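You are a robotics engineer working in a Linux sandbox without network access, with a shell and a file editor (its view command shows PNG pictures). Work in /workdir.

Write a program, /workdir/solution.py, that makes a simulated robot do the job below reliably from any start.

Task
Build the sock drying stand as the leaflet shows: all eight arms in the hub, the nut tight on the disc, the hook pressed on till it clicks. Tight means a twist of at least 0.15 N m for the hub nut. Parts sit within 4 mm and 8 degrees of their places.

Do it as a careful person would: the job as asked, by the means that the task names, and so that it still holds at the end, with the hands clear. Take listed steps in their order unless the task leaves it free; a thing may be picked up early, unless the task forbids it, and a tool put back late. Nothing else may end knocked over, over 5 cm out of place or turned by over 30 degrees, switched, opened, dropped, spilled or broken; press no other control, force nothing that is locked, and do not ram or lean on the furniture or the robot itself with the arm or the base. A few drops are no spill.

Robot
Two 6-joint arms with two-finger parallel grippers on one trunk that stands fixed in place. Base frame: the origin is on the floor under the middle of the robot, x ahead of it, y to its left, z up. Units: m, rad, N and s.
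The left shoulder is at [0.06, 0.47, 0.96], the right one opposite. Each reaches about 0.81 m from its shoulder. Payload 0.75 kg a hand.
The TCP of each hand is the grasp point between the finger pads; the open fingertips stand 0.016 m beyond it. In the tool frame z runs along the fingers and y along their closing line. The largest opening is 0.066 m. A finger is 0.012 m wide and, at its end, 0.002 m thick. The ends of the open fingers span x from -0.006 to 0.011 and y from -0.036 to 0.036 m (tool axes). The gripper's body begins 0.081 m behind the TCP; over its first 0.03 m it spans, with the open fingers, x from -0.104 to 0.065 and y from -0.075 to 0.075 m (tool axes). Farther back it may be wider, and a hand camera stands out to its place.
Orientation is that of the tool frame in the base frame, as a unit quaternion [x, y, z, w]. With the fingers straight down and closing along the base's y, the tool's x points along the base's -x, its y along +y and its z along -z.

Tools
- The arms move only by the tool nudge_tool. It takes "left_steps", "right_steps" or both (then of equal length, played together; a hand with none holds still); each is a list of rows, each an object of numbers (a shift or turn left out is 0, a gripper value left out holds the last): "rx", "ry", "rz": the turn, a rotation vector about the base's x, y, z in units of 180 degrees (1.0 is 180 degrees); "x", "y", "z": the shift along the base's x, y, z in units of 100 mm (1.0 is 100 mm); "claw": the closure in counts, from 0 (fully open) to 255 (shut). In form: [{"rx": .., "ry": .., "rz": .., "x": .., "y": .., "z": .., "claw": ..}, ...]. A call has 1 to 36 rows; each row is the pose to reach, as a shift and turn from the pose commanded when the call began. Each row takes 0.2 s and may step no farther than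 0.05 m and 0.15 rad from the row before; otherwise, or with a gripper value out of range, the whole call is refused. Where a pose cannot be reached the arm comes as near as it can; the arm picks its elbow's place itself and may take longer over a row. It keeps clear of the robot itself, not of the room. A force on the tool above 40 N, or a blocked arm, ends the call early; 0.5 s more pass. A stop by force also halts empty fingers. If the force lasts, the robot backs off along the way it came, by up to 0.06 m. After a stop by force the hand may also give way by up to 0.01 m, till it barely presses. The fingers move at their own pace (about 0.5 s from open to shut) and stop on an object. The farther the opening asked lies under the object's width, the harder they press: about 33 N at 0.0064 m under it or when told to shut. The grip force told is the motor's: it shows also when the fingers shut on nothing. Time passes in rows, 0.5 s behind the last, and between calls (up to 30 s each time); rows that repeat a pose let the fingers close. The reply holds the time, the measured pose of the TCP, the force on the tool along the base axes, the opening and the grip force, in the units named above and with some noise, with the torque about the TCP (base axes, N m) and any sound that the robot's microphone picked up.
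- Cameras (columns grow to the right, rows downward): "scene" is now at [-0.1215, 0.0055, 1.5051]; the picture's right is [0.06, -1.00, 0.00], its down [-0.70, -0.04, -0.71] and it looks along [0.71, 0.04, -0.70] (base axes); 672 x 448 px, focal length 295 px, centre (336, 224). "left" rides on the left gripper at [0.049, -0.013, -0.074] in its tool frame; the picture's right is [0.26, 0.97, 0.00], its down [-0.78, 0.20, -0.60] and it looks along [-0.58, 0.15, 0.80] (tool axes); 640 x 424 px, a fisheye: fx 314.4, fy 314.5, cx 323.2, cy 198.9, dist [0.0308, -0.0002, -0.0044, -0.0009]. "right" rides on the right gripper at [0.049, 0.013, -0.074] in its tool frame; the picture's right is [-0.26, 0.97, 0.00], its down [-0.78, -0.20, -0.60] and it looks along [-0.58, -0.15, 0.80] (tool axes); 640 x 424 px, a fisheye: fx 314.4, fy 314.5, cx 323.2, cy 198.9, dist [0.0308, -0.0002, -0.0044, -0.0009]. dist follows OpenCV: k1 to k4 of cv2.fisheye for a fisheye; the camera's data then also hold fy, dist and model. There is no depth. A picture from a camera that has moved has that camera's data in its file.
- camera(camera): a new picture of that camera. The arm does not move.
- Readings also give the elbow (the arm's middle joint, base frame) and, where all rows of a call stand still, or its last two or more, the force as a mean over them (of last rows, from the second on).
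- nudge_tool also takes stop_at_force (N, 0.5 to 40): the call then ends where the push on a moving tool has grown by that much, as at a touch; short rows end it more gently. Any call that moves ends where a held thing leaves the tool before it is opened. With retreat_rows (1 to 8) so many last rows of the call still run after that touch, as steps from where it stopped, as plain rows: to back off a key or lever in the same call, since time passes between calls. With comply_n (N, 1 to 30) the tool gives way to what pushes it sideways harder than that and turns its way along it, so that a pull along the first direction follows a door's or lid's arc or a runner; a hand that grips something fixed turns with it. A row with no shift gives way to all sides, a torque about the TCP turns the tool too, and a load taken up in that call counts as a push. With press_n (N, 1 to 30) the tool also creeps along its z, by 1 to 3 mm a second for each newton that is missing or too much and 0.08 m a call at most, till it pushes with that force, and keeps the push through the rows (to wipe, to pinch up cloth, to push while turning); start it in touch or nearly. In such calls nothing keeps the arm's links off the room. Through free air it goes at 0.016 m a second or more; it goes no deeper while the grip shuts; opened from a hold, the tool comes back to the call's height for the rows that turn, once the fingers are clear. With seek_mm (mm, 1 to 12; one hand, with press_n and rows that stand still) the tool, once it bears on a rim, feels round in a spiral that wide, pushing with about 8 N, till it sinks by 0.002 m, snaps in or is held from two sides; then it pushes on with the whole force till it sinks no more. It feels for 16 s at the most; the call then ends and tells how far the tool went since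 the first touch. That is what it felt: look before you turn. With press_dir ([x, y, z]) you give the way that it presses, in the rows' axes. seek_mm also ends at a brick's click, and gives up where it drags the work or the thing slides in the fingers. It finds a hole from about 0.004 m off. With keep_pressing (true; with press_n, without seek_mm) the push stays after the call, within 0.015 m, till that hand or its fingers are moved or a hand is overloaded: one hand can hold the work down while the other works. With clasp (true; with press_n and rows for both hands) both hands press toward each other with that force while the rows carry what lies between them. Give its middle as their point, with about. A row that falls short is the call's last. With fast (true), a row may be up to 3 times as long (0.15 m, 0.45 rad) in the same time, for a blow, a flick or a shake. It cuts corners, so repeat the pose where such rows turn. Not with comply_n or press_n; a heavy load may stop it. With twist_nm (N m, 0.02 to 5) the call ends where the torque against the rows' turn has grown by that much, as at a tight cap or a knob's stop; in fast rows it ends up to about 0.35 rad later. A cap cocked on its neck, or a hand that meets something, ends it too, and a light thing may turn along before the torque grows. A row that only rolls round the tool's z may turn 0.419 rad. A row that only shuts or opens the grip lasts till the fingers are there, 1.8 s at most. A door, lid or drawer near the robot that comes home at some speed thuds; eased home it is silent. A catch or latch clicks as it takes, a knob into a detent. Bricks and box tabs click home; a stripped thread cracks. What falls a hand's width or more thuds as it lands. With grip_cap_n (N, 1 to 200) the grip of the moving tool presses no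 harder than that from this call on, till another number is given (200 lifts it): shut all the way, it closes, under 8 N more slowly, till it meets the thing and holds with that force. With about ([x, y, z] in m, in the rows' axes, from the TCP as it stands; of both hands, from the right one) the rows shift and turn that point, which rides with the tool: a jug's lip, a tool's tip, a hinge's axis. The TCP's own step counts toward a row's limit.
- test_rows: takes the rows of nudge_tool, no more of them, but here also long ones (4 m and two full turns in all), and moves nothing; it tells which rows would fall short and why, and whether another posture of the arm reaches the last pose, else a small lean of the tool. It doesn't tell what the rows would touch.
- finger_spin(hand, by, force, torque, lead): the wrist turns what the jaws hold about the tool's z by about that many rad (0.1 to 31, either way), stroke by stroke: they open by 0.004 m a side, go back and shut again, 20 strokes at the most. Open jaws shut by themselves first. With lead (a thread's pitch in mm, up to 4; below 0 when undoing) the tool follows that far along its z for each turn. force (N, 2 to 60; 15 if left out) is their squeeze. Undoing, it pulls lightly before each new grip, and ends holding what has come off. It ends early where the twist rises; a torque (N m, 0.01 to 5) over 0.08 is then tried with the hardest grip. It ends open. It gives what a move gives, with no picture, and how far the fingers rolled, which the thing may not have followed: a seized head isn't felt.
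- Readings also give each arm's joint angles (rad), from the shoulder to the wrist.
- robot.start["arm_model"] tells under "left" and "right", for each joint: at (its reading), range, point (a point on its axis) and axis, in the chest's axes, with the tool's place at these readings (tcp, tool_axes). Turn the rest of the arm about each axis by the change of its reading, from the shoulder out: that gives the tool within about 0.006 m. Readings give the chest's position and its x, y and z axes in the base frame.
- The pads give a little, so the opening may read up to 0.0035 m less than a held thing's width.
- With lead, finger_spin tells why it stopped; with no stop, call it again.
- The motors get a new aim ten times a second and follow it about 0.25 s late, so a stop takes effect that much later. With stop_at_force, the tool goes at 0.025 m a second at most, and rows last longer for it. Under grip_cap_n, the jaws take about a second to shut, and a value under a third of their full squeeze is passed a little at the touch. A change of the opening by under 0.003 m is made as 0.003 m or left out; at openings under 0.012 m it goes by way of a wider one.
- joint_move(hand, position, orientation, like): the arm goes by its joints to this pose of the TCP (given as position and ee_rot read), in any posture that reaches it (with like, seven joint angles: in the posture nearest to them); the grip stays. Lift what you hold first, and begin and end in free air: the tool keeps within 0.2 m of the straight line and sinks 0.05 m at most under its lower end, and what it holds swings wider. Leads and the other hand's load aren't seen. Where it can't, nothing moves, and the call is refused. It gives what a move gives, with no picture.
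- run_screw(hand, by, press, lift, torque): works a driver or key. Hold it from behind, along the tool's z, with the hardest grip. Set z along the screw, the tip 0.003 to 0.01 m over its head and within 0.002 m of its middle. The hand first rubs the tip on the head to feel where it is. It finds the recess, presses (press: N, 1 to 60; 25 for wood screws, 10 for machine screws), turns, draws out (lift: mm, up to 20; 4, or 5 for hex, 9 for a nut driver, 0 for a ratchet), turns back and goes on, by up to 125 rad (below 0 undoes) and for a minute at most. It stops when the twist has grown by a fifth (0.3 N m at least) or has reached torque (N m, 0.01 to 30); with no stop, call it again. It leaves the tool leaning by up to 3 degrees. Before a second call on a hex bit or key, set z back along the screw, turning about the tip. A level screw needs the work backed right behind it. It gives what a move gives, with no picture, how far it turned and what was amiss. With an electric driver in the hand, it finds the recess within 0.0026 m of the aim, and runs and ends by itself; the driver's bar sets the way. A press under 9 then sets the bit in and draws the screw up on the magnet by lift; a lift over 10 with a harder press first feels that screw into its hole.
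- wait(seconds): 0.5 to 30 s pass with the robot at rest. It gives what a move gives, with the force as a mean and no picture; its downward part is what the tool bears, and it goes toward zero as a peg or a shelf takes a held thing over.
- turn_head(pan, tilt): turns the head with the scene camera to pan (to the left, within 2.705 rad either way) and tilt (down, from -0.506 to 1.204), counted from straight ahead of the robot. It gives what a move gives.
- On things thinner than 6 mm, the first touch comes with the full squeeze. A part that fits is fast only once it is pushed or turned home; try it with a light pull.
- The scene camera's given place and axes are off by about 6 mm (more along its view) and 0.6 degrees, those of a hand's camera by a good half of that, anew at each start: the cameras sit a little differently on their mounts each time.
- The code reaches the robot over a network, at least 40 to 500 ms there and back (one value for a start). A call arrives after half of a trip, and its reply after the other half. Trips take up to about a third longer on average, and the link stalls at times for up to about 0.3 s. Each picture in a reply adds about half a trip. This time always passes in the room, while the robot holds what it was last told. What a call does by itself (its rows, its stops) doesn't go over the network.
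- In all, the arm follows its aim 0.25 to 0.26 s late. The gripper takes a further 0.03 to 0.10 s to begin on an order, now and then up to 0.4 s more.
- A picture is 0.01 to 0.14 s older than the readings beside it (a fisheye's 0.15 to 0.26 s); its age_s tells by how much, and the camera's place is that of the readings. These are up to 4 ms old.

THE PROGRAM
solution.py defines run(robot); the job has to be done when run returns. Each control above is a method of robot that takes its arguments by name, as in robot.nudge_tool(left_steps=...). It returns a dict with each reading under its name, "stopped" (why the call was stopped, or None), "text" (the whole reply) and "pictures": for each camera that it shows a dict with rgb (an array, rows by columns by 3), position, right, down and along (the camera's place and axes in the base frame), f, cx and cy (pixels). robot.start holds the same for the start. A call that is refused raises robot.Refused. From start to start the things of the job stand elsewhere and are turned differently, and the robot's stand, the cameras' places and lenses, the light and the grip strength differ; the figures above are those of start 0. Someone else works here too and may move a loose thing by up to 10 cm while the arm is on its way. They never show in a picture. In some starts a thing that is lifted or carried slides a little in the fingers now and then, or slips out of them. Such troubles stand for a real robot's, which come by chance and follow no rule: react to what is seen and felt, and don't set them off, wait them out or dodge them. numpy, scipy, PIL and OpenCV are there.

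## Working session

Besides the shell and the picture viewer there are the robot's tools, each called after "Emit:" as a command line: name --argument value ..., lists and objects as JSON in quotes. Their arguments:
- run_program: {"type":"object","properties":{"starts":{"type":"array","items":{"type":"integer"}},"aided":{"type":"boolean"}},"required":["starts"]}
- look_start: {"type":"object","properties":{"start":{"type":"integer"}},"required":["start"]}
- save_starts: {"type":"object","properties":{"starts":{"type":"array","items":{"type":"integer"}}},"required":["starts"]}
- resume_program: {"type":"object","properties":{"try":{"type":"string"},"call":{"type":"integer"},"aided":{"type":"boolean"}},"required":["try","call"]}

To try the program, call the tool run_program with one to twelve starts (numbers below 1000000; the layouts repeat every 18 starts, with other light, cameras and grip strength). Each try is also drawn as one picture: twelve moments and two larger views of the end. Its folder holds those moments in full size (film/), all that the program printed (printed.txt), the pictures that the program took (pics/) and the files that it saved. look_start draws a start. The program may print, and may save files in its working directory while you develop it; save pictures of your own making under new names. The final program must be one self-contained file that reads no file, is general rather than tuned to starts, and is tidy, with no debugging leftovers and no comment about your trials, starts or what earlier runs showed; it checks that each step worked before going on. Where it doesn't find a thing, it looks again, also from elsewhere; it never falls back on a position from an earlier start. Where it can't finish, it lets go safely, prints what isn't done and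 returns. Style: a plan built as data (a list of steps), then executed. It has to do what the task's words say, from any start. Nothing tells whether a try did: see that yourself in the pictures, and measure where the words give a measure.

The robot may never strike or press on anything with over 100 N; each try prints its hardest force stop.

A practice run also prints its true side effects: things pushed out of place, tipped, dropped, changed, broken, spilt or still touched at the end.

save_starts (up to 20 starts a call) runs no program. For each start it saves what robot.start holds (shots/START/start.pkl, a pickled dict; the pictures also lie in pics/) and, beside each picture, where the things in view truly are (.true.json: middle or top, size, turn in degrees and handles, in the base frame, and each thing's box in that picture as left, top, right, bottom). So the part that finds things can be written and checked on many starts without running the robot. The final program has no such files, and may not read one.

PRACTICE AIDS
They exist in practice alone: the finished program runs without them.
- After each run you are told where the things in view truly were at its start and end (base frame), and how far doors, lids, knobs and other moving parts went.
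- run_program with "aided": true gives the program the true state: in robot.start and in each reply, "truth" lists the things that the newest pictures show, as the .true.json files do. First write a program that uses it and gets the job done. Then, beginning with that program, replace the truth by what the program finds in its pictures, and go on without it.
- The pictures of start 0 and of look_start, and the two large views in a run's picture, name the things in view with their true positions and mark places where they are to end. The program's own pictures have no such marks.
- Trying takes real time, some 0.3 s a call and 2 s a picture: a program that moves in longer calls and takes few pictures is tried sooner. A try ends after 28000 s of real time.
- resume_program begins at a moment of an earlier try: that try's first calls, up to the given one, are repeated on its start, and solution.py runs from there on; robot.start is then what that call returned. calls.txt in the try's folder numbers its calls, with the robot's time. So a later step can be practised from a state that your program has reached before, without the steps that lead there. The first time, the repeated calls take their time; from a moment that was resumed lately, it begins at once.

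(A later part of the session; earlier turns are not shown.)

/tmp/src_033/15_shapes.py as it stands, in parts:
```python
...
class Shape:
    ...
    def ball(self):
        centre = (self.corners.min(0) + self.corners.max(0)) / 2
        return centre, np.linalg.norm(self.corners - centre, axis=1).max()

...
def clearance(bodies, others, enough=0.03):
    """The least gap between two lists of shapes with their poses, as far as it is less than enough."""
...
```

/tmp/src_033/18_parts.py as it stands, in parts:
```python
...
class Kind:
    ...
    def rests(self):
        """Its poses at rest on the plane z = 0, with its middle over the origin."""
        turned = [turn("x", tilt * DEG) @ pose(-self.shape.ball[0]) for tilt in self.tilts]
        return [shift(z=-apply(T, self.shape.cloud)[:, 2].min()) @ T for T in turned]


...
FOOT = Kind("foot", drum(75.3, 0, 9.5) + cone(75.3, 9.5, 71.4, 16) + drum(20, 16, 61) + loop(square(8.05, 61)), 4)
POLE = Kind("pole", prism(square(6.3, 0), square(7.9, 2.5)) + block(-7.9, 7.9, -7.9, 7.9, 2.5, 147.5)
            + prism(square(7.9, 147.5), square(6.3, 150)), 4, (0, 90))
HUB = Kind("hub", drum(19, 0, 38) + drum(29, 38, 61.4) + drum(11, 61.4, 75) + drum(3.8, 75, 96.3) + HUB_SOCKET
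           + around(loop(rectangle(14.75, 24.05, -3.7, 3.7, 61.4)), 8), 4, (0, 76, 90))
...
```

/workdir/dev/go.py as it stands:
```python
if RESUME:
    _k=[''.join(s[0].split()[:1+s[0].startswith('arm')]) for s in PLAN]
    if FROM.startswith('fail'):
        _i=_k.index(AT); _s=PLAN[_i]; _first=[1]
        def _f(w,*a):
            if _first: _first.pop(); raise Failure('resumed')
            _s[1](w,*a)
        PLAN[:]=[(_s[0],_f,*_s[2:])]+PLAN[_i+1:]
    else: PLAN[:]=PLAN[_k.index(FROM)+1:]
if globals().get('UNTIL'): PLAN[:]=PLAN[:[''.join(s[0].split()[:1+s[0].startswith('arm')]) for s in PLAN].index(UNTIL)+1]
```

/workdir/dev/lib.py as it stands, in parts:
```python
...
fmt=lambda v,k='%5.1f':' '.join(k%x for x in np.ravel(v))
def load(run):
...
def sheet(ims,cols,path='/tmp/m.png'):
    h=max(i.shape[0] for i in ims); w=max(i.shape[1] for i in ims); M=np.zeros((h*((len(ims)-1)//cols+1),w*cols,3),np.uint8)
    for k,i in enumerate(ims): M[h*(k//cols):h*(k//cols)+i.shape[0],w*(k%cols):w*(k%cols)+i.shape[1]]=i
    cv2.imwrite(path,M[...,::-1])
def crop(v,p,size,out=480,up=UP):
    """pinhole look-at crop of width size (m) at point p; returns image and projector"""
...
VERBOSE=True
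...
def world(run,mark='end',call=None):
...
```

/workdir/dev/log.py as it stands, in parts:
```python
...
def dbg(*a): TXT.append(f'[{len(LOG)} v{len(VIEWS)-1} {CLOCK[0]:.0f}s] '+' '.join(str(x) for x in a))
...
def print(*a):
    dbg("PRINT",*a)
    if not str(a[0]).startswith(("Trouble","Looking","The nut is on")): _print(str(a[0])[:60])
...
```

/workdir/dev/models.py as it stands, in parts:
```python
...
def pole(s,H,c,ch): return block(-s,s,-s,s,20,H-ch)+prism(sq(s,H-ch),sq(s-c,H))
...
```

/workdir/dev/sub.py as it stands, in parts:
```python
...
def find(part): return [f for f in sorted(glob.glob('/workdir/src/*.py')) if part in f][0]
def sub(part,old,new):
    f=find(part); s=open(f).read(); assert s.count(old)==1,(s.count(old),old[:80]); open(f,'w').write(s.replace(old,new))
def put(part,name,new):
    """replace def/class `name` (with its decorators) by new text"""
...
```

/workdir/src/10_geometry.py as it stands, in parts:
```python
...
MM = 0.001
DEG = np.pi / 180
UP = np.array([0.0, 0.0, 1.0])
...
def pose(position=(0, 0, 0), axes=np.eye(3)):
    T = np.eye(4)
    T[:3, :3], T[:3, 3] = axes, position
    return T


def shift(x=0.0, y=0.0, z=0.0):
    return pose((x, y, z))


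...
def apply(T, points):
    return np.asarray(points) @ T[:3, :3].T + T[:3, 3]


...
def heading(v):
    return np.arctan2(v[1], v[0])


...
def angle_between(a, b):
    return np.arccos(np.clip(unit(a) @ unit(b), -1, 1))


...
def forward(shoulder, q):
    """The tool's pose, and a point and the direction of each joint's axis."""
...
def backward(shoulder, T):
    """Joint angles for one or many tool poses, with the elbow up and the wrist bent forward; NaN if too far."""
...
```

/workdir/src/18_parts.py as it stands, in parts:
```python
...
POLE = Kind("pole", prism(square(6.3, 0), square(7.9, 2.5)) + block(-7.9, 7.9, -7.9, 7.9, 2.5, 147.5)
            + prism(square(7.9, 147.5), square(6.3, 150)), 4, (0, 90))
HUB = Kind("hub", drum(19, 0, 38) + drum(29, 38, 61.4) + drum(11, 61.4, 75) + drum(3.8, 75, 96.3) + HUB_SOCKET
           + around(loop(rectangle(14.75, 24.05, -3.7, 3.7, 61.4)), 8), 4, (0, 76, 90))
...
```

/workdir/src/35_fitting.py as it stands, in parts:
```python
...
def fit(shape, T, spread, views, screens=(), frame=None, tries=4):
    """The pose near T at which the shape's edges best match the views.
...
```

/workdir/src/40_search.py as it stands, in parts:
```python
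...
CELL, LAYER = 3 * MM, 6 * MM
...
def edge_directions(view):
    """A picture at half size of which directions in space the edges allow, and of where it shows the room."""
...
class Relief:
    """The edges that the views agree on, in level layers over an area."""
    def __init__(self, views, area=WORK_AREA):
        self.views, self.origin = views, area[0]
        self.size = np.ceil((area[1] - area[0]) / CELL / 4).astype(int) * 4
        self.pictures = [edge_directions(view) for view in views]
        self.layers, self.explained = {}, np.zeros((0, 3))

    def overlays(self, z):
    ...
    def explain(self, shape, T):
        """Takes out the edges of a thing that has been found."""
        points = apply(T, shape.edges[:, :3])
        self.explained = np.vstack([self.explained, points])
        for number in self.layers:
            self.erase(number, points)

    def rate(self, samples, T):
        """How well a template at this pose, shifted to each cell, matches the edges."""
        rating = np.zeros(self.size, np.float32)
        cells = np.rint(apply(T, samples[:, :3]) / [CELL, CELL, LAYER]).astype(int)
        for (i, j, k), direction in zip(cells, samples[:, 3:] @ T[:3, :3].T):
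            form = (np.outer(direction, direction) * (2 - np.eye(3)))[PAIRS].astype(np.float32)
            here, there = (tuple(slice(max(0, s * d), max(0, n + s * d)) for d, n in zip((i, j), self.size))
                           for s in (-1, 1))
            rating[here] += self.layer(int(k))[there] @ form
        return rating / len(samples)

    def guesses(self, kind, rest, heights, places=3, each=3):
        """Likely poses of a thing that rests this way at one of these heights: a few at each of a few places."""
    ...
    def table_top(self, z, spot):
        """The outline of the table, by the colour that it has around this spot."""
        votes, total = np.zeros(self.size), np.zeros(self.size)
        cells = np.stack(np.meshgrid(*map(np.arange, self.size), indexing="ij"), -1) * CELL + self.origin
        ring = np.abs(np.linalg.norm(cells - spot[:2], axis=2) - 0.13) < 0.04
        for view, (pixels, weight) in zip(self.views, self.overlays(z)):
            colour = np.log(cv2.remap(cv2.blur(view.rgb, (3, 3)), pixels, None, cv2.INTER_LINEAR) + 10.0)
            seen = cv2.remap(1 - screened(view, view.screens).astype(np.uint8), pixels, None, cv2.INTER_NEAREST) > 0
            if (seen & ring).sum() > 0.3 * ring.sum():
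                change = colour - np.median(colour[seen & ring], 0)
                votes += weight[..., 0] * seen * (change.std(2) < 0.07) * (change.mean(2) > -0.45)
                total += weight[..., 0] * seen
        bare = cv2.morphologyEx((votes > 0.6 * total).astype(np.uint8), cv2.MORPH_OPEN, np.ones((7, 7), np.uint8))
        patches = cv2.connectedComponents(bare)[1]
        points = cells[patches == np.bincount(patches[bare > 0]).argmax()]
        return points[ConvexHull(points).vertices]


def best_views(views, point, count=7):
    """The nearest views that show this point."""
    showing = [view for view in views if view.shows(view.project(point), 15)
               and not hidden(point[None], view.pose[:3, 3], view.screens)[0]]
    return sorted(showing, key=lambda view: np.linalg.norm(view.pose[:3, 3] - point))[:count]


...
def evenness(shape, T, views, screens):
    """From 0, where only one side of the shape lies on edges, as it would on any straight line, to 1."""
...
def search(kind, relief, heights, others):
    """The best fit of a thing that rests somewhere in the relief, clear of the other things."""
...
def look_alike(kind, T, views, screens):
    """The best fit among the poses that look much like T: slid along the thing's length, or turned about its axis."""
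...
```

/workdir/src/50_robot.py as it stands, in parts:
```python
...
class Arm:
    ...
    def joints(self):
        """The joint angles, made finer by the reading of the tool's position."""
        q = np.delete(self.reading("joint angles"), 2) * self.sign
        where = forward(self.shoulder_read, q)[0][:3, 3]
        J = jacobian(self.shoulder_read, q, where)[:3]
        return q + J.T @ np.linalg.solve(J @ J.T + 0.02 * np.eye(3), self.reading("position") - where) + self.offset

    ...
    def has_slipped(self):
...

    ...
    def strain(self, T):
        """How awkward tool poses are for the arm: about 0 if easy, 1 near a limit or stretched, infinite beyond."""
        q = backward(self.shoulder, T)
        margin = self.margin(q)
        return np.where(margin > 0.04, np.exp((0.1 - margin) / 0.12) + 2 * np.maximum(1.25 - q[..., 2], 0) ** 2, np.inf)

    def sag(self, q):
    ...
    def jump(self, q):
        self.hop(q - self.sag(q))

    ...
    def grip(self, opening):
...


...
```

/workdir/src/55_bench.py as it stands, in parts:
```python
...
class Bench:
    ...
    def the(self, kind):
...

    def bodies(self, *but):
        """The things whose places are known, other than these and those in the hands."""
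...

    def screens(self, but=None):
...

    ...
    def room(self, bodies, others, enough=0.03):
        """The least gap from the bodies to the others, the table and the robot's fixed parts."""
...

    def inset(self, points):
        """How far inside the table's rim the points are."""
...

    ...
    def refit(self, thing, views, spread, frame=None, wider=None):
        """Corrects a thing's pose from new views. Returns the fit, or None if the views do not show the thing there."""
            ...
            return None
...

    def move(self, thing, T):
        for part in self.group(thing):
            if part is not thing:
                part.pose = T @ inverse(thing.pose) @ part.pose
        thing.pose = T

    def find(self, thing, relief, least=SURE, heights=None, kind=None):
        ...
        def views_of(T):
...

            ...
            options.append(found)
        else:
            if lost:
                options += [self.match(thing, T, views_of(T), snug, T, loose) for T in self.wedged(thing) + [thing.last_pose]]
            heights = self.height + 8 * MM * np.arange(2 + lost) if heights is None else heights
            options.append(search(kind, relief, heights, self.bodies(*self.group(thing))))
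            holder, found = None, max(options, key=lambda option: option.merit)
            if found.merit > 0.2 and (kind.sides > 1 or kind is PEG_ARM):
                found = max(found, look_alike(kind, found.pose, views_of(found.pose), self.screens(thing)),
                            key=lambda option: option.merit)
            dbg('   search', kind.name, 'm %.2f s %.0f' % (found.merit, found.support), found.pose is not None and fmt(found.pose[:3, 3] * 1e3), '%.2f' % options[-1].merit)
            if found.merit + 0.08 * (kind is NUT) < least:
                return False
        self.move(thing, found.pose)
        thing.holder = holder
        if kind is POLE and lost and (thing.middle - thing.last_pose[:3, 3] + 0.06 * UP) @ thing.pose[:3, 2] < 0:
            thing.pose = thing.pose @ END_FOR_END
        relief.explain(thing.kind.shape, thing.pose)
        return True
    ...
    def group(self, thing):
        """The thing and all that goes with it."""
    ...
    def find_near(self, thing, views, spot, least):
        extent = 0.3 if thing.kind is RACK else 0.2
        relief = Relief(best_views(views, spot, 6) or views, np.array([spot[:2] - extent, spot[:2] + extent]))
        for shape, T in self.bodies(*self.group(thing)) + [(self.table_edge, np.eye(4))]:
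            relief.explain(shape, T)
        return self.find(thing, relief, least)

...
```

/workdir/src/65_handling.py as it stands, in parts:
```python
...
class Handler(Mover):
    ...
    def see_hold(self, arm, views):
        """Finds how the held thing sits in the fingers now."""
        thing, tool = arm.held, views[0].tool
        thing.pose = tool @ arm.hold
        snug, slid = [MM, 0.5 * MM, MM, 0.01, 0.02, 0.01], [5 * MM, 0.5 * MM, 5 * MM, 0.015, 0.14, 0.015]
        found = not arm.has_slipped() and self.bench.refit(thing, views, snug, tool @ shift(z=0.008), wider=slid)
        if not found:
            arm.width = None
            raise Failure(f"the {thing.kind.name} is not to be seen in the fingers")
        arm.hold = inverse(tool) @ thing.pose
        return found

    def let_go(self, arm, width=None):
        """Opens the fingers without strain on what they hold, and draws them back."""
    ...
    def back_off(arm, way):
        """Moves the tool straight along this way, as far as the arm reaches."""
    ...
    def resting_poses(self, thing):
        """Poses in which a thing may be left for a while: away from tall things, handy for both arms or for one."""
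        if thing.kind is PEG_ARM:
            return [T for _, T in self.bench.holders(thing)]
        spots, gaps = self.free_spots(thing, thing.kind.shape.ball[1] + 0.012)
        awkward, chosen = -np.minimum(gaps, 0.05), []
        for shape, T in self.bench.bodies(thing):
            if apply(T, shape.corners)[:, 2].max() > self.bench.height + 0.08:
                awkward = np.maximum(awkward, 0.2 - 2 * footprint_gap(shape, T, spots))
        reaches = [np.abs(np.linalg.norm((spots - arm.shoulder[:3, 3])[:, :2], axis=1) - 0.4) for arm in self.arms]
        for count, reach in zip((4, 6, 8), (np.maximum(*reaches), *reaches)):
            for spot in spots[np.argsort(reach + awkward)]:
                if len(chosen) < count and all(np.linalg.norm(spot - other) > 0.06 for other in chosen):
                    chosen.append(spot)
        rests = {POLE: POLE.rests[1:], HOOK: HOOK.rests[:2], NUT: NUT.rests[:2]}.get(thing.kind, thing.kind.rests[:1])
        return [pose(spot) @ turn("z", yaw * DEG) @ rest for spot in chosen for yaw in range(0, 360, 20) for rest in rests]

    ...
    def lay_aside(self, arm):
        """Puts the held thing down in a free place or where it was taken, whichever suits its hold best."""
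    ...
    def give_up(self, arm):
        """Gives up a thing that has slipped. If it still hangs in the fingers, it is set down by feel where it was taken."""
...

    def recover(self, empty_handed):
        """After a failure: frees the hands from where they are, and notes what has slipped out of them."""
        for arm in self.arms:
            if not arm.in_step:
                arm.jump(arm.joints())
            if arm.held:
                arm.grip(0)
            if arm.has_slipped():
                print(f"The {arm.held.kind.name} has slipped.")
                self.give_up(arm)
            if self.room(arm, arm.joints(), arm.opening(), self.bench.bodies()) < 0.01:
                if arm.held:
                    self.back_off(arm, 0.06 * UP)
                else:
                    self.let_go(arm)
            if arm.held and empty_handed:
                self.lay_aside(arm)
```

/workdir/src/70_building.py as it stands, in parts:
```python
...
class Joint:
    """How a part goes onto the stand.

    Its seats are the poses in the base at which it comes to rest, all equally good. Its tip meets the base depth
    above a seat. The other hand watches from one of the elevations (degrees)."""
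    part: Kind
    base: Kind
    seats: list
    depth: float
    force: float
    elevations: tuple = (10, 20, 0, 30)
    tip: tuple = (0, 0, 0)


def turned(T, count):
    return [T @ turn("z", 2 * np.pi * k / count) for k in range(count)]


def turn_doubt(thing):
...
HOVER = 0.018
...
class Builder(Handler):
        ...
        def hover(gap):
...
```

```bash
cd /workdir && awk '/STEP pole/{f=1} f' runs/035_start50/dbg.txt | grep -E 'search|fetch|grasp|Trouble|relay|TEXT|shut' | cut -c1-170 | sed -n '8,50p'; grep -B1 -A1 'not where' runs/035_start50/dbg.txt | grep refit | cut -c1-100
```

```text
[122 v45 256s] grasp pole left lean 30 x up 0.50 skew 0 cost 0.0
[124 v46 265s] PRINT Trouble with 'pole into the foot': the pole is not where it was.
[130 v49 277s]    search pole m 0.36 s 43 169.4 436.8 754.2 0.32
[136 v52 287s]    search pole m 0.31 s 127 288.4 168.9 782.6 0.27
[142 v55 300s]    search pole m 0.54 s 100 163.6 561.7 765.8 0.48
[142 v55 300s] fetch pole None
[142 v55 300s] PRINT Trouble with 'pole into the foot': no grip brings the pole to its place.
[148 v58 317s]    search pole m 0.51 s 68 321.8 448.3 775.3 0.33
[148 v58 317s] fetch pole None
[148 v58 317s] relay 5.2624194771765325 (0, 180) (0, 121) 460.0 455.0 760.1
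[148 v58 317s] grasp pole left lean 120 x up 0.87 skew 0 cost 1.8
[156 v59 334s]    shut 0.0 25.6   2.4   0.1   0.6  -0.3 -13.1   7.1
[158 v59 337s] PRINT Trouble with 'pole into the foot': the fingers did not close on the pole.
[160 v59 339s]    TEXT ["left hand out of reach, approached as far as the arm can: row 1 (row 1: the arm would meet the robot's body; short by 0.005 m and 0.0 rad)"]
[160 v59 339s] PRINT Trouble with 'pole into the foot': the left arm fell short.
[163 v59 343s]    TEXT ["left hand out of reach, approached as far as the arm can: row 1 (row 1: the arm would meet the robot's body; short by 0.013 m and 0.017 rad)"]
[163 v59 343s] PRINT Trouble with 'pole into the foot': the left arm fell short.
[166 v59 346s]    TEXT ["left hand out of reach, approached as far as the arm can: row 1 (row 1: the arm would meet the robot's body; short by 0.013 m and 0.017 rad)"]
[166 v59 346s] PRINT Trouble with 'pole into the foot': the left arm fell short.
[169 v59 350s]    TEXT ["left hand out of reach, approached as far as the arm can: row 1 (row 1: the arm would meet the robot's body; short by 0.012 m and 0.017 rad)"]
[169 v59 350s] PRINT Trouble with 'pole into the foot': the left arm fell short.
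[172 v59 353s]    TEXT ["left hand out of reach, approached as far as the arm can: row 1 (row 1: the arm would meet the robot's body; short by 0.012 m and 0.017 rad)"]
[172 v59 353s] PRINT Trouble with 'pole into the foot': the left arm fell short.
[175 v59 356s]    TEXT ["left hand out of reach, approached as far as the arm can: row 1 (row 1: the arm would meet the robot's body; short by 0.014 m and 0.017 rad)"]
[175 v59 356s] PRINT Trouble with 'pole into the foot': the left arm fell short.
[178 v59 359s]    TEXT ["left hand out of reach, approached as far as the arm can: row 1 (row 1: the arm would meet the robot's body; short by 0.012 m and 0.0 rad)"]
[178 v59 359s] PRINT Trouble with 'pole into the foot': the left arm fell short.
[181 v59 363s]    TEXT ["left hand out of reach, approached as far as the arm can: row 1 (row 1: the arm would meet the robot's body; short by 0.014 m and 0.017 rad)"]
[181 v59 363s] PRINT Trouble with 'pole into the foot': the left arm fell short.
[184 v59 366s]    TEXT ["left hand out of reach, approached as far as the arm can: row 1 (row 1: the arm would meet the robot's body; short by 0.012 m and 0.017 rad)"]
[184 v59 366s] PRINT Trouble with 'hands clear': the left arm fell short.
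[187 v59 369s]    TEXT ["left hand out of reach, approached as far as the arm can: row 1 (row 1: the arm would meet the robot's body; short by 0.012 m and 0.017 rad)"]
[187 v59 369s] PRINT Trouble with 'hands clear': the left arm fell short.
[190 v59 373s]    TEXT ["left hand out of reach, approached as far as the arm can: row 1 (row 1: the arm would meet the robot's body; short by 0.011 m and 0.017 rad)"]
[190 v59 373s] PRINT Trouble with 'hands clear': the left arm fell short.
[193 v59 376s]    TEXT ["left hand out of reach, approached as far as the arm can: row 1 (row 1: the arm would meet the robot's body; short by 0.012 m and 0.017 rad)"]
[193 v59 376s] PRINT Trouble with 'hands clear': the left arm fell short.
[196 v59 379s]    TEXT ["left hand out of reach, approached as far as the arm can: row 1 (row 1: the arm would meet the robot's body; short by 0.006 m and 0.0 rad)"]
[196 v59 379s] PRINT Trouble with 'hands clear': the left arm fell short.
[199 v59 383s]    TEXT ["left hand out of reach, approached as far as the arm can: row 3 (row 3: the arm would meet the robot's body; short by 0.012 m and 0.0 rad)"]
[199 v59 383s] PRINT Trouble with 'hands clear': the left arm fell short.
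[124 v46 265s]    refit pole m 0.14 s 20  -0.5   0.2  -0.1   3.2  19.5  12.1 
```

```bash
cd /workdir && cat > dev/t50.py <<'E'
exec(open('/workdir/dev/lib.py').read())
run='035_start50'
L,V,D=load(run); w=world(run,'fail124'); b=w.bench; pole=b.the(POLE)
pole.last_pose=world(run,'fail105').bench.the(POLE).pose
print([ (t['centre'],t['tilt'],t['yaw']) for t in V[45].truth if t['name']=='pole'], b.the(FOOT).pose[:3,3])
spot=np.r_[pole.last_pose[:2,3],b.height]
for tilts in ((0,90),(0,90,82),(0,90,84,76)):
    POLE.tilts=tilts; POLE.__dict__.pop('rests',None)
    for vs in (V[43:46],V[39:42],V[39:46]):
        pole.pose=None; t=time.time(); VERBOSE=False
        relief = Relief(best_views(vs, spot, 6), np.array([spot[:2] - .2, spot[:2] + .2]))
        for shape, T in b.bodies() + [(b.table_edge, np.eye(4))]: relief.explain(shape, T)
        f=search(POLE,relief,b.height+8*MM*np.arange(3),b.bodies())
        g=look_alike(POLE,f.pose,best_views(vs,apply(f.pose,POLE.shape.ball[0])),b.screens(pole))
        print(tilts,len(vs),'%.2f %.0f %.2f %.0f'%(f.merit,f.support,g.merit,g.support),apply(g.pose,POLE.shape.ball[0]),angle_between(g.pose[:3,2],UP)/DEG,'%.1fs'%(time.time()-t))
E
python3 dev/t50.py; python3 - <<'E'
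exec(open('/workdir/dev/lib.py').read())
L,V,D=load('035_start50')
for k in (149,150,155,157,158,159,160,161): 
    c=L[k]; print(k+1,c['name'],c.get('q'),c['r'].get('left_position'),c['r'].get('left_elbow'))
w=world('035_start50','fail160'); a=w.arms[0]; print(a.limits.T)
*hand,fore,upper=a.bodies(); print([clearance([h],[upper],0.2) for h in hand],[clearance([h],w.bench.fixed,0.2) for h in hand+[fore]], clearance([fore],w.bench.fixed[:1],0.2), forward(a.shoulder,a.joints())[1])
E
```

```text
[] [0.3681 0.0387 0.7533]
(0, 90) 3 0.52 144 0.54 152 [0.4558 0.0347 0.7741] 80.93297414771865 2.0s
(0, 90) 3 0.26 26 0.27 27 [0.4557 0.1978 0.8299] 1.2695442056057182 1.6s
(0, 90) 7 0.26 126 0.29 164 [0.4656 0.0486 0.7729] 81.7002236476825 2.8s
(0, 90, 82) 3 0.52 144 0.54 152 [0.4558 0.0347 0.7741] 80.93297414771865 2.8s
(0, 90, 82) 3 0.26 26 0.27 27 [0.4557 0.1978 0.8299] 1.2695442056057182 2.3s
(0, 90, 82) 7 0.26 126 0.29 164 [0.4656 0.0486 0.7729] 81.7002236476825 3.8s
(0, 90, 84, 76) 3 0.52 144 0.54 152 [0.4558 0.0347 0.7741] 80.93297414771865 3.6s
(0, 90, 84, 76) 3 0.26 26 0.27 27 [0.4557 0.1978 0.8299] 1.2695442056057182 3.1s
(0, 90, 84, 76) 7 0.28 132 0.29 165 [0.4667 0.0484 0.7729] 81.25901214346659 4.8s
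150 camera None None None
151 nudge_tool [ 0.1684  0.2048  2.8421 -1.9432  0.7664  0.7952] [0.2919, 0.3851, 0.8015] [0.177, 0.491, 1.2419]
156 nudge_tool [ 0.0116  0.3339  2.8197 -2.2184  0.8108  0.9452] [0.2991, 0.3646, 0.7822] [0.2141, 0.4728, 1.224]
158 nudge_tool [ 0.1934  0.1143  2.8912 -1.9174  0.7527  0.7702] [0.2825, 0.3893, 0.8132] [0.151, 0.488, 1.252]
159 nudge_tool [ 0.1931  0.1133  2.8922 -1.9375  0.7544  0.7822] [0.2846, 0.3904, 0.8137] [0.1499, 0.4879, 1.252]
160 nudge_tool [ 0.2279  0.0569  2.9005 -1.8404  0.7437  0.7112] [0.2803, 0.3936, 0.8207] [0.1339, 0.4879, 1.2562]
161 joint_move [ 0.2282  0.0555  2.9004 -1.8365  0.743   0.7112] [0.2801, 0.3936, 0.8207] [0.133, 0.4869, 1.256]
162 nudge_tool [ 0.2263  0.0556  2.9012 -1.8594  0.7449  0.7232] [0.2822, 0.3944, 0.8214] [0.133, 0.4869, 1.256]
[[-3.0143 -1.7751  0.38   -3.0143  0.25   -3.0143]
 [ 3.0143  1.1817  3.0667  3.0143  2.1591  3.0143]]
[np.float64(0.08856910837501934), np.float64(0.1341839584471886), np.float64(0.027651303567682944)] [np.float64(0.013638858823318091), np.float64(0.07723615054063424), np.float64(0.0035267465008107235), np.float64(0.01576572369564337)] 0.0910659143351539 [[0.0612 0.4697 0.9606]
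 [0.0612 0.4697 0.9606]
 [0.1345 0.4864 1.2571]
 [0.1345 0.4864 1.2571]
 [0.1892 0.4993 0.9624]
 [0.1892 0.4993 0.9624]]
```

```bash
cd /workdir && cat > dev/t50.py <<'E'
exec(open('/workdir/dev/lib.py').read())
run='035_start50'
L,V,D=load(run); w=world(run,'fail124'); b=w.bench; pole=b.the(POLE)
pole.last_pose=world(run,'fail105').bench.the(POLE).pose
POLE.tilts=(0,90,82); POLE.__dict__.pop('rests',None); VERBOSE=False
true=np.array([0.4558,0.0347,0.7741])
for d in (0,0.0015):
    spot=np.r_[pole.last_pose[:2,3]+d,b.height]; vs=V[43:46]
    pole.pose=None; t=time.time()
    relief = Relief(best_views(vs, spot, 6), np.array([spot[:2] - .2, spot[:2] + .2]))
    for shape, T in b.bodies() + [(b.table_edge, np.eye(4))]: relief.explain(shape, T)
    sc=[(s,T,-0.5*MM) for s,T in b.bodies()]
    for rest in POLE.rests:
        for T in relief.guesses(POLE,rest,b.height+8*MM*np.arange(3)):
            m=apply(T,POLE.shape.ball[0]); views=best_views(vs,m); f=fit(POLE.shape,T,[3*MM]*3+[.028,.028,.066],views,sc,tries=3)
            if np.linalg.norm((m-true)[:2])<0.06 or f.merit>0.25: print(d,'%.0f'%(angle_between(T[:3,2],UP)/DEG),fmt((m-true)*1e3),'clear %.1f'%(1e3*clearance([(POLE.shape,T)],b.bodies(),0)),'m %.2f s %.0f ev %.2f'%(f.merit,f.support,evenness(POLE.shape,f.pose,views,sc)))
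sheet([v.rgb for v in V[43:46]],2)
E
python3 dev/t50.py
```

```text
0 90   0.2  20.8   2.0 clear -1.0 m 0.24 s 70 ev 0.53
0 90   9.2  23.8 -14.0 clear -4.6 m 0.19 s 52 ev 0.51
0 90 -38.8  29.8   2.0 clear -1.0 m 0.22 s 76 ev 0.85
0 90   9.2  -3.2   2.0 clear -1.0 m 0.51 s 144 ev 0.90
0 90   9.2  17.8  -6.0 clear -6.9 m 0.24 s 67 ev 0.59
0 90 -20.8  35.8   2.0 clear -1.0 m 0.20 s 63 ev 0.51
0 82   3.2  23.8  -4.0 clear -7.4 m 0.21 s 54 ev 0.90
0 82 -143.8 110.8   4.0 clear -2.9 m 0.31 s 74 ev 0.16
0 82   0.2   2.8   4.0 clear 0.0 m 0.52 s 146 ev 0.90
0 82 -140.8 131.8   4.0 clear 0.0 m 0.31 s 74 ev 0.18
0.0015 90  -1.3  22.3   2.0 clear -1.0 m 0.25 s 70 ev 0.53
0.0015 90   7.7  25.3 -14.0 clear -4.5 m 0.20 s 55 ev 0.56
0.0015 90 -40.3  31.3   2.0 clear -1.0 m 0.22 s 77 ev 0.87
0.0015 90  22.7  19.3 -14.0 clear 0.0 m 0.18 s 49 ev 0.44
0.0015 90   7.7  10.3 -14.0 clear -5.3 m 0.24 s 58 ev 0.68
0.0015 90 -28.3  43.3   2.0 clear -1.0 m 0.19 s 62 ev 0.52
0.0015 82   1.7  22.3  -4.0 clear -4.6 m 0.21 s 54 ev 0.91
0.0015 82 -142.3 109.3  12.0 clear -1.1 m 0.30 s 73 ev 0.19
0.0015 82  -1.3   4.3   4.0 clear 0.0 m 0.52 s 146 ev 0.90
0.0015 82 -142.3 124.3   4.0 clear 0.0 m 0.34 s 81 ev 0.23
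```

View /tmp/m.png

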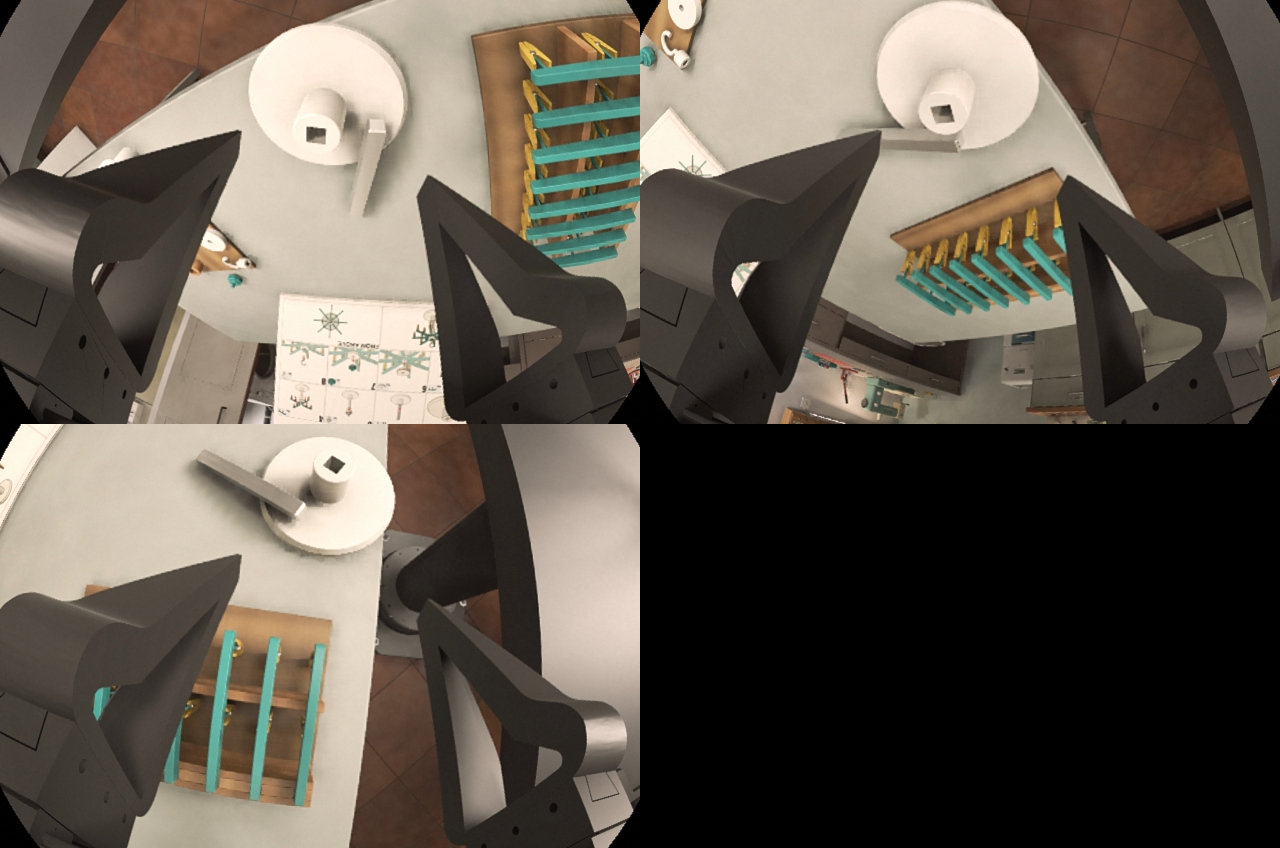

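```bash
cd /workdir && cat > dev/own.py <<'E'
exec(open('/workdir/dev/lib.py').read())
for p in sorted(glob.glob('runs/03[2-5]*/log.pkl')):
    run=p.split('/')[1]; d=pickle.load(open(p,'rb'))
    if 'find' not in d['dump']['marks']: continue
    w=world(run,'find'); b=w.bench; m=[1,1,0]
    for c in d['log'][70:]:
        if 'q' in c and c['name']=='nudge_tool':
            a=w.rig.arms[c['side']]; B=a.bodies(c['q'],0.04)
            m=[min(m[0],clearance(B[:4],b.fixed,0.08)),min(m[1],clearance(B[:3],B[4:],0.08)),max(m[2],c['q'][2])]
    print(run,fmt(np.array(m)*[1e3,1e3,1],'%.2f'),'meet',sum('would meet' in c['r'].get('text','') for c in d['log']),'inset',fmt([1e3*b.inset(t.middle) for t in b.things[:9] if t.pose is not None],'%.0f'))
E
python3 dev/own.py
```

```text
032_start22 30.95 80.00 2.21 meet 0 inset 205 206 201 95 291 27 218 199 149
032_start31 11.93 80.00 2.58 meet 0 inset 181 183 221 97 280 42 103 231 129
032_start34 41.02 80.00 2.41 meet 0 inset 237 190 233 83 265 220 244 50 282
032_start36 29.87 80.00 2.47 meet 0 inset 219 195 211 46 301 197 254 125 37
032_start37 26.38 80.00 2.37 meet 0 inset 239 208 218 71 257 269 55 203 122
032_start45 20.03 66.75 2.57 meet 0 inset 195 184 209 156 288 186 46 288
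032_start49 17.31 80.00 2.57 meet 0 inset 183 184 222 96 280 43 105 232 130
033_start38 2.72 70.88 2.52 meet 0 inset 211 189 198 156 284 358 302 197 45
033_start39 19.25 80.00 2.48 meet 0 inset 154 185 228 154 311 272 47 216 80
033_start41 10.59 45.29 2.68 meet 0 inset 207 53 151 220 251 337 156 46 83
033_start42 30.56 67.09 2.54 meet 0 inset 243 199 233 133 290 305 157 61 228
033_start43 7.52 48.90 2.64 meet 0 inset 167 155 229 188 318 335 207 30 118
033_start44 32.29 80.00 2.43 meet 0 inset 170 191 201 157 291 301 54 231 175
033_start47 33.11 80.00 2.49 meet 0 inset 230 184 176 184 269 62 168 332 49
035_start39 19.33 80.00 2.49 meet 0 inset 154 185 227 153 310 271 46 215 79
035_start42 30.34 80.00 2.52 meet 0 inset 243 199 233 133 290 305 158 62 229
035_start46 33.61 80.00 2.43 meet 0 inset 230 184 186 164 282 100 192 81 328
035_start48 36.48 80.00 2.39 meet 0 inset 170 190 207 226 301 227 335 73 74
035_start50 -9.00 4.42 2.91 meet 14 inset 197 193 202 75 292 40 225 312 294
035_start51 9.39 80.00 2.15 meet 0 inset 206 204 175 192 262 65 161 313 253
035_start53 28.04 80.00 2.20 meet 0 inset 239 190 214 60 295 247 96 48 199
```

```bash
cd /workdir && cat dev/sub.py && python3 - <<'E'
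exec(open('dev/sub.py').read())
sub('50_','''        """How awkward tool poses are for the arm: about 0 if easy, 1 near a limit or stretched, infinite beyond."""
        q = backward(self.shoulder, T)
        margin = self.margin(q)
        return np.where(margin > 0.04, np.exp((0.1 - margin) / 0.12) + 2 * np.maximum(1.25 - q[..., 2], 0) ** 2, np.inf)
''','''        """How awkward tool poses are for the arm: about 0 if easy, 1 near a limit or stretched, infinite beyond or folded up."""
        q = backward(self.shoulder, T)
        margin, elbow = self.margin(q), q[..., 2]
        cost = np.exp(np.minimum(0.1 - margin, 1) / 0.12) + 2 * np.maximum(1.25 - elbow, 0) ** 2
        return np.where((margin > 0.04) & (elbow < 2.75), cost, np.inf)
''')
sub('18_','4, (0, 90))\nHUB','4, (0, 90, 82))\nHUB')
sub('65_','POLE: POLE.rests[1:],','POLE: POLE.rests[1:2],')
sub('55_','''                found = max(found, look_alike(kind, found.pose, views_of(found.pose), self.screens(thing)),
                            key=lambda option: option.merit)
''','''                found = max(found, look_alike(kind, found.pose, views_of(found.pose), self.screens(thing)),
                            key=lambda option: option.merit * option.support)
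''')
sub('55_','''    def move(self, thing, T):''','''    def find_slide(self, pole, views, frame):
        """Finds how far the pole has slid down in the fingers. Its long edges fit at any height, so each is tried."""
        spread = [3 * MM, 0.5 * MM, 3 * MM, 0.015, 0.05, 0.015]
        fits = [fit(POLE.shape, shift(z=-slide * MM) @ pole.pose, spread, views, self.screens(pole), frame, tries=2)
                for slide in range(0, 40, 6)]
        best = max(fits, key=lambda found: found.merit)
        dbg('   slide', fmt([f.merit for f in fits], '%.2f'))
        if best.merit > 1.06 * fits[0].merit:
            pole.pose = best.pose

    def move(self, thing, T):''')
sub('65_','''        thing.pose = tool @ arm.hold
        snug, slid = [MM, 0.5 * MM, MM, 0.01, 0.02, 0.01], [5 * MM, 0.5 * MM, 5 * MM, 0.015, 0.14, 0.015]
        found = not arm.has_slipped() and self.bench.refit(thing, views, snug, tool @ shift(z=0.008), wider=slid)
''','''        thing.pose, pads = tool @ arm.hold, tool @ shift(z=0.008)
        if thing.kind is POLE:
            self.bench.find_slide(thing, views, pads)
        snug, slid = [MM, 0.5 * MM, MM, 0.01, 0.02, 0.01], [5 * MM, 0.5 * MM, 5 * MM, 0.015, 0.14, 0.015]
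        found = not arm.has_slipped() and self.bench.refit(thing, views, snug, pads, wider=slid)
''')
E
grep -n "HOVER" src/*
```

```text
import re,glob
def find(part): return [f for f in sorted(glob.glob('/workdir/src/*.py')) if part in f][0]
def sub(part,old,new):
    f=find(part); s=open(f).read(); assert s.count(old)==1,(s.count(old),old[:80]); open(f,'w').write(s.replace(old,new))
def put(part,name,new):
    """replace def/class `name` (with its decorators) by new text"""
    f=find(part); L=open(f).read().split('\n'); ks=[i for i,l in enumerate(L) if re.match(r'\s*(def|class) %s\b'%name,l)]; assert len(ks)==1,(name,ks)
    a=k=ks[0]; ind=len(L[k])-len(L[k].lstrip())
    while L[a-1].strip().startswith('@'): a-=1
    b=k+1
    while b<len(L) and (not L[b].strip() or len(L[b])-len(L[b].lstrip())>ind): b+=1
    while not L[b-1].strip(): b-=1
    if not new: b+=1 if ind else 2
    L[a:b]=new.strip('\n').split('\n') if new else []; open(f,'w').write('\n'.join(L))
src/70_building.py:37:HOVER = 0.018
src/70_building.py:170:        seat = joint.seats[self.best_place(arm, [base.pose @ seat for seat in joint.seats], joint.depth + HOVER)]
src/70_building.py:172:        self.travel(arm, hover(HOVER))
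src/70_building.py:247:            end = self.site(parts[0], [base.pose @ POCKETS[k]], joint.depth + HOVER).costs
src/70_building.py:258:        arm = self.carrier(thing) or self.fetch(thing, [base.pose @ seat for seat in joint.seats], joint.depth + HOVER)
```

```bash
cd /workdir && python3 - <<'E'
exec(open('dev/sub.py').read())
f=find('70_'); s=open(f).read()
s=s.replace("HOVER = 0.018\n","").replace("joint.depth + HOVER","joint.rise").replace("hover(HOVER)","hover(joint.rise - joint.depth)")
open(f,'w').write(s)
sub('70_','''    tip: tuple = (0, 0, 0)
''','''    tip: tuple = (0, 0, 0)

    @property
    def rise(self):
        """How high over a seat the part arrives: so that it is clear of the base even if it has slid in the fingers."""
        return self.depth + {POLE: 0.04, HUB: 0.028}.get(self.part, 0.018)
''')
sub('40_','''        self.pictures = [edge_directions(view) for view in views]
        self.layers, self.explained = {}, np.zeros((0, 3))
''','''        self.cells = np.stack(np.meshgrid(*map(np.arange, self.size), indexing="ij"), -1) * CELL + self.origin
        self.pictures = [edge_directions(view) for view in views]
        self.layers, self.explained, self.on_table = {}, np.zeros((0, 3)), np.ones(self.size, bool)
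''')
sub('40_','''        cells = np.stack(np.meshgrid(*map(np.arange, self.size), indexing="ij"), -1) * CELL + self.origin
        ring = np.abs(np.linalg.norm(cells - spot[:2], axis=2) - 0.13) < 0.04''','''        ring = np.abs(np.linalg.norm(self.cells - spot[:2], axis=2) - 0.13) < 0.04''')
sub('40_','points = cells[patches ==','points = self.cells[patches ==')
sub('40_','return rating / len(samples)','return rating * self.on_table / len(samples)')
sub('55_','''        for shape, T in self.bodies(*self.group(thing)) + [(self.table_edge, np.eye(4))]:''','''        relief.on_table = self.inset(relief.cells) > -0.02
        for shape, T in self.bodies(*self.group(thing)) + [(self.table_edge, np.eye(4))]:''')
put('65_','recover','''    def recover(self, empty_handed):
        """After a failure: frees the hands from where they are, and notes what has slipped out of them."""
        for arm in self.arms:
            if not arm.in_step:
                arm.jump(arm.joints())
            if arm.held:
                arm.grip(0)
            if arm.has_slipped():
                print(f"The {arm.held.kind.name} has slipped.")
                self.give_up(arm)
            hand = arm.bodies()[:4] + self.bench.load(arm)
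            if self.bench.room(hand, self.bench.bodies()) < 0.01 < clearance(hand, self.bench.fixed):
                with contextlib.suppress(Failure):
                    if arm.held:
                        self.back_off(arm, 0.06 * UP)
                    else:
                        self.let_go(arm)
            if arm.held and empty_handed:
                self.lay_aside(arm)
''')
E
grep -n "def clearance" -A14 src/15_shapes.py; cat dev/drop.py; cat build.sh; cat dev/resume.py
```

```text
119:def clearance(bodies, others, enough=0.03):
120-    """The least gap between two lists of shapes with their poses, as far as it is less than enough."""
121-    least = enough
122-    for pair in itertools.product(bodies, others):
123-        for (shape, T), (other, U) in (pair, pair[::-1]):
124-            relative = inverse(U) @ T
125-            centre, radius = other.ball
126-            if np.linalg.norm(apply(relative, shape.ball[0]) - centre) > shape.ball[1] + radius + least:
127-                break
128-            points = apply(relative, shape.cloud)
129-            points = points[np.linalg.norm(points - centre, axis=1) < radius + max(least, 0)]
130-            least = other.distance(points).min(initial=least)
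131-    return least
132-
133-
_take=Handler.take; _dropped=set()
def _take_and_drop(self,arm,thing,grip):
    if thing in _dropped: return _take(self,arm,thing,grip)
    _dropped.add(thing); self.grasp(arm,thing,grip)
    arm.glide(shift(z=pull_out(thing)*np.random.uniform(0.65,1) if thing.kind is PEG_ARM else 0.05)@arm.tool(),0.07)
    arm.grip(arm.opening()+0.005); raise Failure('test drop')
Handler.take=_take_and_drop
#!/bin/sh
cd /workdir
if [ -n "$1" ]; then cat src/*.py dev/log.py "$@" > solution.py; else cat src/*.py | grep -v '^ *dbg(' > solution.py; fi
python3 -m py_compile solution.py
import sys,pickle,zlib,base64,glob,os
run,name=sys.argv[1:3]; d=sorted(glob.glob(f'/workdir/runs/{run}*'))[0]
P=pickle.load(open(d+'/log.pkl','rb')); S=P['dump']['marks'][name]
base=int(open(d+'/calls.txt').read().strip().split('\n')[-1].split()[0])-len(P['log'])
open('/workdir/dev/state.py','w').write('RESUME=%r\nFROM=%r\n'%(base64.b64encode(zlib.compress(pickle.dumps(S))).decode(),name)); print(os.path.basename(d),'call',S['call']+base)
```

```bash
cd /workdir && python3 dev/resume.py 035_start50 fail105 && echo "AT='pole'
UNTIL='hub'" >> dev/state.py && ./build.sh dev/state.py dev/go.py
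```

```text
035_start50 call 105
```

Emit:
resume_program --try "035_start50" --call 105 --aided true

```text
start 50: the program ran to its end; ended at 562 s after 131 calls; force stops 0; side effects: none; picture: runs/036_start50/film.png
truly, at the start (base frame, m): sock stand foot middle [0.494, 0.005, 0.782], turned 47.0 degrees; square pole middle [0.544, -0.379, 0.835], turned -97.0 degrees; sock stand hub middle [0.305, -0.254, 0.8], turned -10.0 degrees; peg arm middle [0.393, 0.269, 0.796], turned -98.0 degrees; peg arm middle [0.429, 0.264, 0.796], turned -98.0 degrees; peg arm middle [0.465, 0.259, 0.796], turned -98.0 degrees; peg arm middle [0.5, 0.254, 0.796], turned -98.0 degrees; peg arm middle [0.536, 0.248, 0.796], turned -98.0 degrees; peg arm middle [0.571, 0.243, 0.796], turned -98.0 degrees; peg arm middle [0.607, 0.238, 0.796], turned -98.0 degrees; peg arm middle [0.643, 0.233, 0.796], turned -98.0 degrees; locking disc middle [0.491, -0.263, 0.765], turned 36.0 degrees; hub nut middle [0.614, -0.335, 0.766], turned 73.0 degrees; sock stand hook middle [0.56, -0.27, 0.766], turned -3.0 degrees; hub board middle [0.46, -0.324, 0.766], turned -97.0 degrees; arm board middle [0.517, 0.247, 0.783], turned -98.0 degrees
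truly, at the end (base frame, m): sock stand foot middle [0.369, 0.036, 0.782], turned 55.0 degrees; square pole middle [0.457, 0.032, 0.772], turned -125.0 degrees; sock stand hub middle [0.305, -0.254, 0.8], turned -10.0 degrees; peg arm middle [0.393, 0.269, 0.796], turned -98.0 degrees; peg arm middle [0.429, 0.264, 0.796], turned -98.0 degrees; peg arm middle [0.465, 0.259, 0.796], turned -98.0 degrees; peg arm middle [0.5, 0.254, 0.796], turned -98.0 degrees; peg arm middle [0.536, 0.248, 0.796], turned -98.0 degrees; peg arm middle [0.571, 0.243, 0.796], turned -98.0 degrees; peg arm middle [0.607, 0.238, 0.796], turned -98.0 degrees; peg arm middle [0.643, 0.233, 0.796], turned -98.0 degrees; locking disc middle [0.489, -0.264, 0.765], turned 36.0 degrees; hub nut middle [0.614, -0.335, 0.766], turned 73.0 degrees; sock stand hook middle [0.558, -0.272, 0.766], turned -4.0 degrees
The pole has slipped.
Not done: pole into the foot; hub onto the pole
```

```bash
cd /workdir && grep -v 'refit pole m 0.[012]' runs/036_start50/dbg.txt | cut -c1-150 | head -24
```

```text
[0 v-1 0s] STEP pole into the foot
[0 v-1 0s] PRINT Trouble with 'pole into the foot': resumed.
[0 v-1 0s] MARK fail0
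[0 v-1 0s] 
[2 v-1 216s] PRINT The pole has slipped.
[2 v-1 216s]    travel right [0, 1] -0.53 -0.38 1.82 0.01 1.70 -0.01 room 30 30 1
[3 v-1 222s]    travel left [0, 1] -1.13 0.30 1.35 0.18 1.30 -1.15 room 30 30 1
[5 v0 225s]    travel left [0, 1] -0.79 0.27 1.39 -0.22 1.32 0.56 room 30 30 1
[7 v1 229s]    travel left [0, 1] -0.52 0.56 1.09 -0.58 1.52 -2.14 room 30 30 1
[9 v2 235s]    stand m 0.56 s 381   0.8   0.6  -2.9   0.6   3.2  25.3
[9 v2 235s]    travel left [0, 1] -0.40 0.64 1.64 -1.27 1.46 -1.83 room 30 27 1
[11 v3 240s]    travel left [0, 1] -0.55 0.05 2.19 -1.04 0.64 -1.38 room 24 30 1
[13 v4 244s]    travel left [0, 1] -1.09 0.23 1.65 0.12 1.02 -0.87 room 30 30 1
[15 v5 249s]    travel left [0, 1] -0.41 0.73 1.15 -0.74 1.51 -1.95 room 30 30 1
[17 v6 254s]    search pole m 0.27 s 82 523.6   3.4 760.5 0.25
[17 v6 254s]    travel left [0, 1] -0.44 0.42 1.53 -0.60 1.32 -1.90 room 30 30 1
[19 v7 260s]    travel left [0, 1] -1.22 -0.06 2.15 0.50 0.70 -2.54 room 30 30 1
[21 v8 263s]    travel left [0, 1] -0.30 -0.20 2.27 -0.87 0.91 -1.41 room 30 30 1
[23 v9 267s]    search pole m 0.40 s 94 413.5  82.6 756.0 0.31
[23 v9 267s]    travel left [0, 1] 0.52 -0.38 1.82 0.00 1.70 -0.00 room 30 30 1
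[24 v9 275s]    travel right [0, 1] 0.20 0.11 2.04 0.76 1.18 0.32 room 30 30 1
[26 v10 278s]    travel right [0, 1] 1.00 -0.10 2.06 -0.15 0.95 0.80 room 30 30 1
[28 v11 282s]    travel right [0, 1] 0.37 0.55 1.30 0.52 1.60 1.68 room 30 30 1
[30 v12 287s]    search pole m 0.14 s 44 330.9 -286.8 759.0 0.14
```

```bash
cd /workdir && grep -E 'search|Trouble|CRASH|Error|fetch|grasp' runs/036_start50/dbg.txt | cut -c1-150 | head -40; cat > dev/t50.py <<'E'
exec(open('/workdir/dev/lib.py').read())
run='036_start50'
L,V,D=load(run); w=world(run,'end'); b=w.bench; pole=b.the(POLE); pole.pose=None
VERBOSE=False
true=np.array([0.4558,0.0347,0.7741])
for vs in (V[4:7],V[4:10]):
    spot=np.r_[0.37,0.04,b.height]
    relief = Relief(best_views(vs, spot, 6), np.array([spot[:2] - .2, spot[:2] + .2]))
    for shape, T in b.bodies() + [(b.table_edge, np.eye(4))]: relief.explain(shape, T)
    sc=[(s,T,-0.5*MM) for s,T in b.bodies()]
    for rest in POLE.rests:
        for T in relief.guesses(POLE,rest,b.height+8*MM*np.arange(3)):
            m=apply(T,POLE.shape.ball[0]); views=best_views(vs,m); f=fit(POLE.shape,T,[3*MM]*3+[.028,.028,.066],views,sc,tries=3)
            if np.linalg.norm((m-true)[:2])<0.06 or f.merit>0.25: print(len(vs),'%.0f'%(angle_between(T[:3,2],UP)/DEG),'%.0f'%(heading(T[:3,2])/DEG),fmt((m-true)*1e3),'clear %.1f'%(1e3*clearance([(POLE.shape,T)],b.bodies(),0)),'m %.2f s %.0f ev %.2f'%(f.merit,f.support,evenness(POLE.shape,f.pose,views,sc)))
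sheet([crop(v,true,0.25,400)[0] for v in V[4:10]],3)
E
python3 dev/t50.py
```

```text
[0 v-1 0s] PRINT Trouble with 'pole into the foot': resumed.
[17 v6 254s]    search pole m 0.27 s 82 523.6   3.4 760.5 0.25
[23 v9 267s]    search pole m 0.40 s 94 413.5  82.6 756.0 0.31
[30 v12 287s]    search pole m 0.14 s 44 330.9 -286.8 759.0 0.14
[38 v15 317s]    search pole m 0.58 s 221 515.9 -10.5 762.6 0.57
[38 v15 317s] fetch pole None
[38 v15 317s] PRINT Trouble with 'pole into the foot': no grip brings the pole to its place.
[52 v22 348s]    search pole m 0.61 s 227 396.1  78.7 786.9 0.35
[52 v22 348s] fetch pole None
[52 v22 348s] PRINT Trouble with 'pole into the foot': no grip brings the pole to its place.
[60 v26 367s] fetch pole None
[60 v26 367s] PRINT Trouble with 'pole into the foot': no grip brings the pole to its place.
[74 v33 400s]    search pole m 0.55 s 202 396.5  78.3 786.1 0.33
[74 v33 400s] fetch pole None
[74 v33 400s] PRINT Trouble with 'pole into the foot': no grip brings the pole to its place.
[82 v37 425s] fetch pole None
[82 v37 425s] PRINT Trouble with 'pole into the foot': no grip brings the pole to its place.
[90 v41 445s] fetch pole None
[90 v41 445s] PRINT Trouble with 'pole into the foot': no grip brings the pole to its place.
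[98 v45 465s] fetch pole None
[98 v45 465s] PRINT Trouble with 'pole into the foot': no grip brings the pole to its place.
[106 v49 490s] fetch pole None
[106 v49 490s] PRINT Trouble with 'pole into the foot': no grip brings the pole to its place.
[114 v53 511s] fetch pole None
[114 v53 511s] PRINT Trouble with 'pole into the foot': no grip brings the pole to its place.
[122 v57 534s] fetch pole None
[122 v57 534s] PRINT Trouble with 'pole into the foot': no grip brings the pole to its place.
[130 v61 556s] fetch pole None
[130 v61 556s] PRINT Trouble with 'pole into the foot': no grip brings the pole to its place.
3 90 92 -207.8 150.3 -14.0 clear 0.0 m 0.38 s 40 ev 0.93
3 90 146  11.2  12.3   2.0 clear -0.5 m 0.19 s 62 ev 0.59
3 90 -46   2.2  33.3   2.0 clear 0.0 m 0.18 s 62 ev 0.27
3 82 -86 -207.8 150.3  -4.0 clear 0.0 m 0.36 s 41 ev 0.98
6 90 141  -3.8  24.3   2.0 clear -0.5 m 0.19 s 87 ev 0.35
6 90 -41  11.2  21.3 -14.0 clear -5.5 m 0.31 s 84 ev 0.70
6 90 83 -144.8 135.3   2.0 clear 0.0 m 0.33 s 244 ev 0.18
6 90 83 -147.8 105.3   2.0 clear -0.2 m 0.27 s 197 ev 0.15
6 82 -46  -0.8  27.3  -4.0 clear -5.3 m 0.17 s 79 ev 0.58
6 82 -103  56.2 210.3  12.0 clear -12.0 m 0.28 s 21 ev 0.72
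6 82 146  11.2  12.3  -4.0 clear -2.0 m 0.25 s 101 ev 0.58
6 82 97  59.2 207.3  12.0 clear -11.9 m 0.33 s 25 ev 0.57
```

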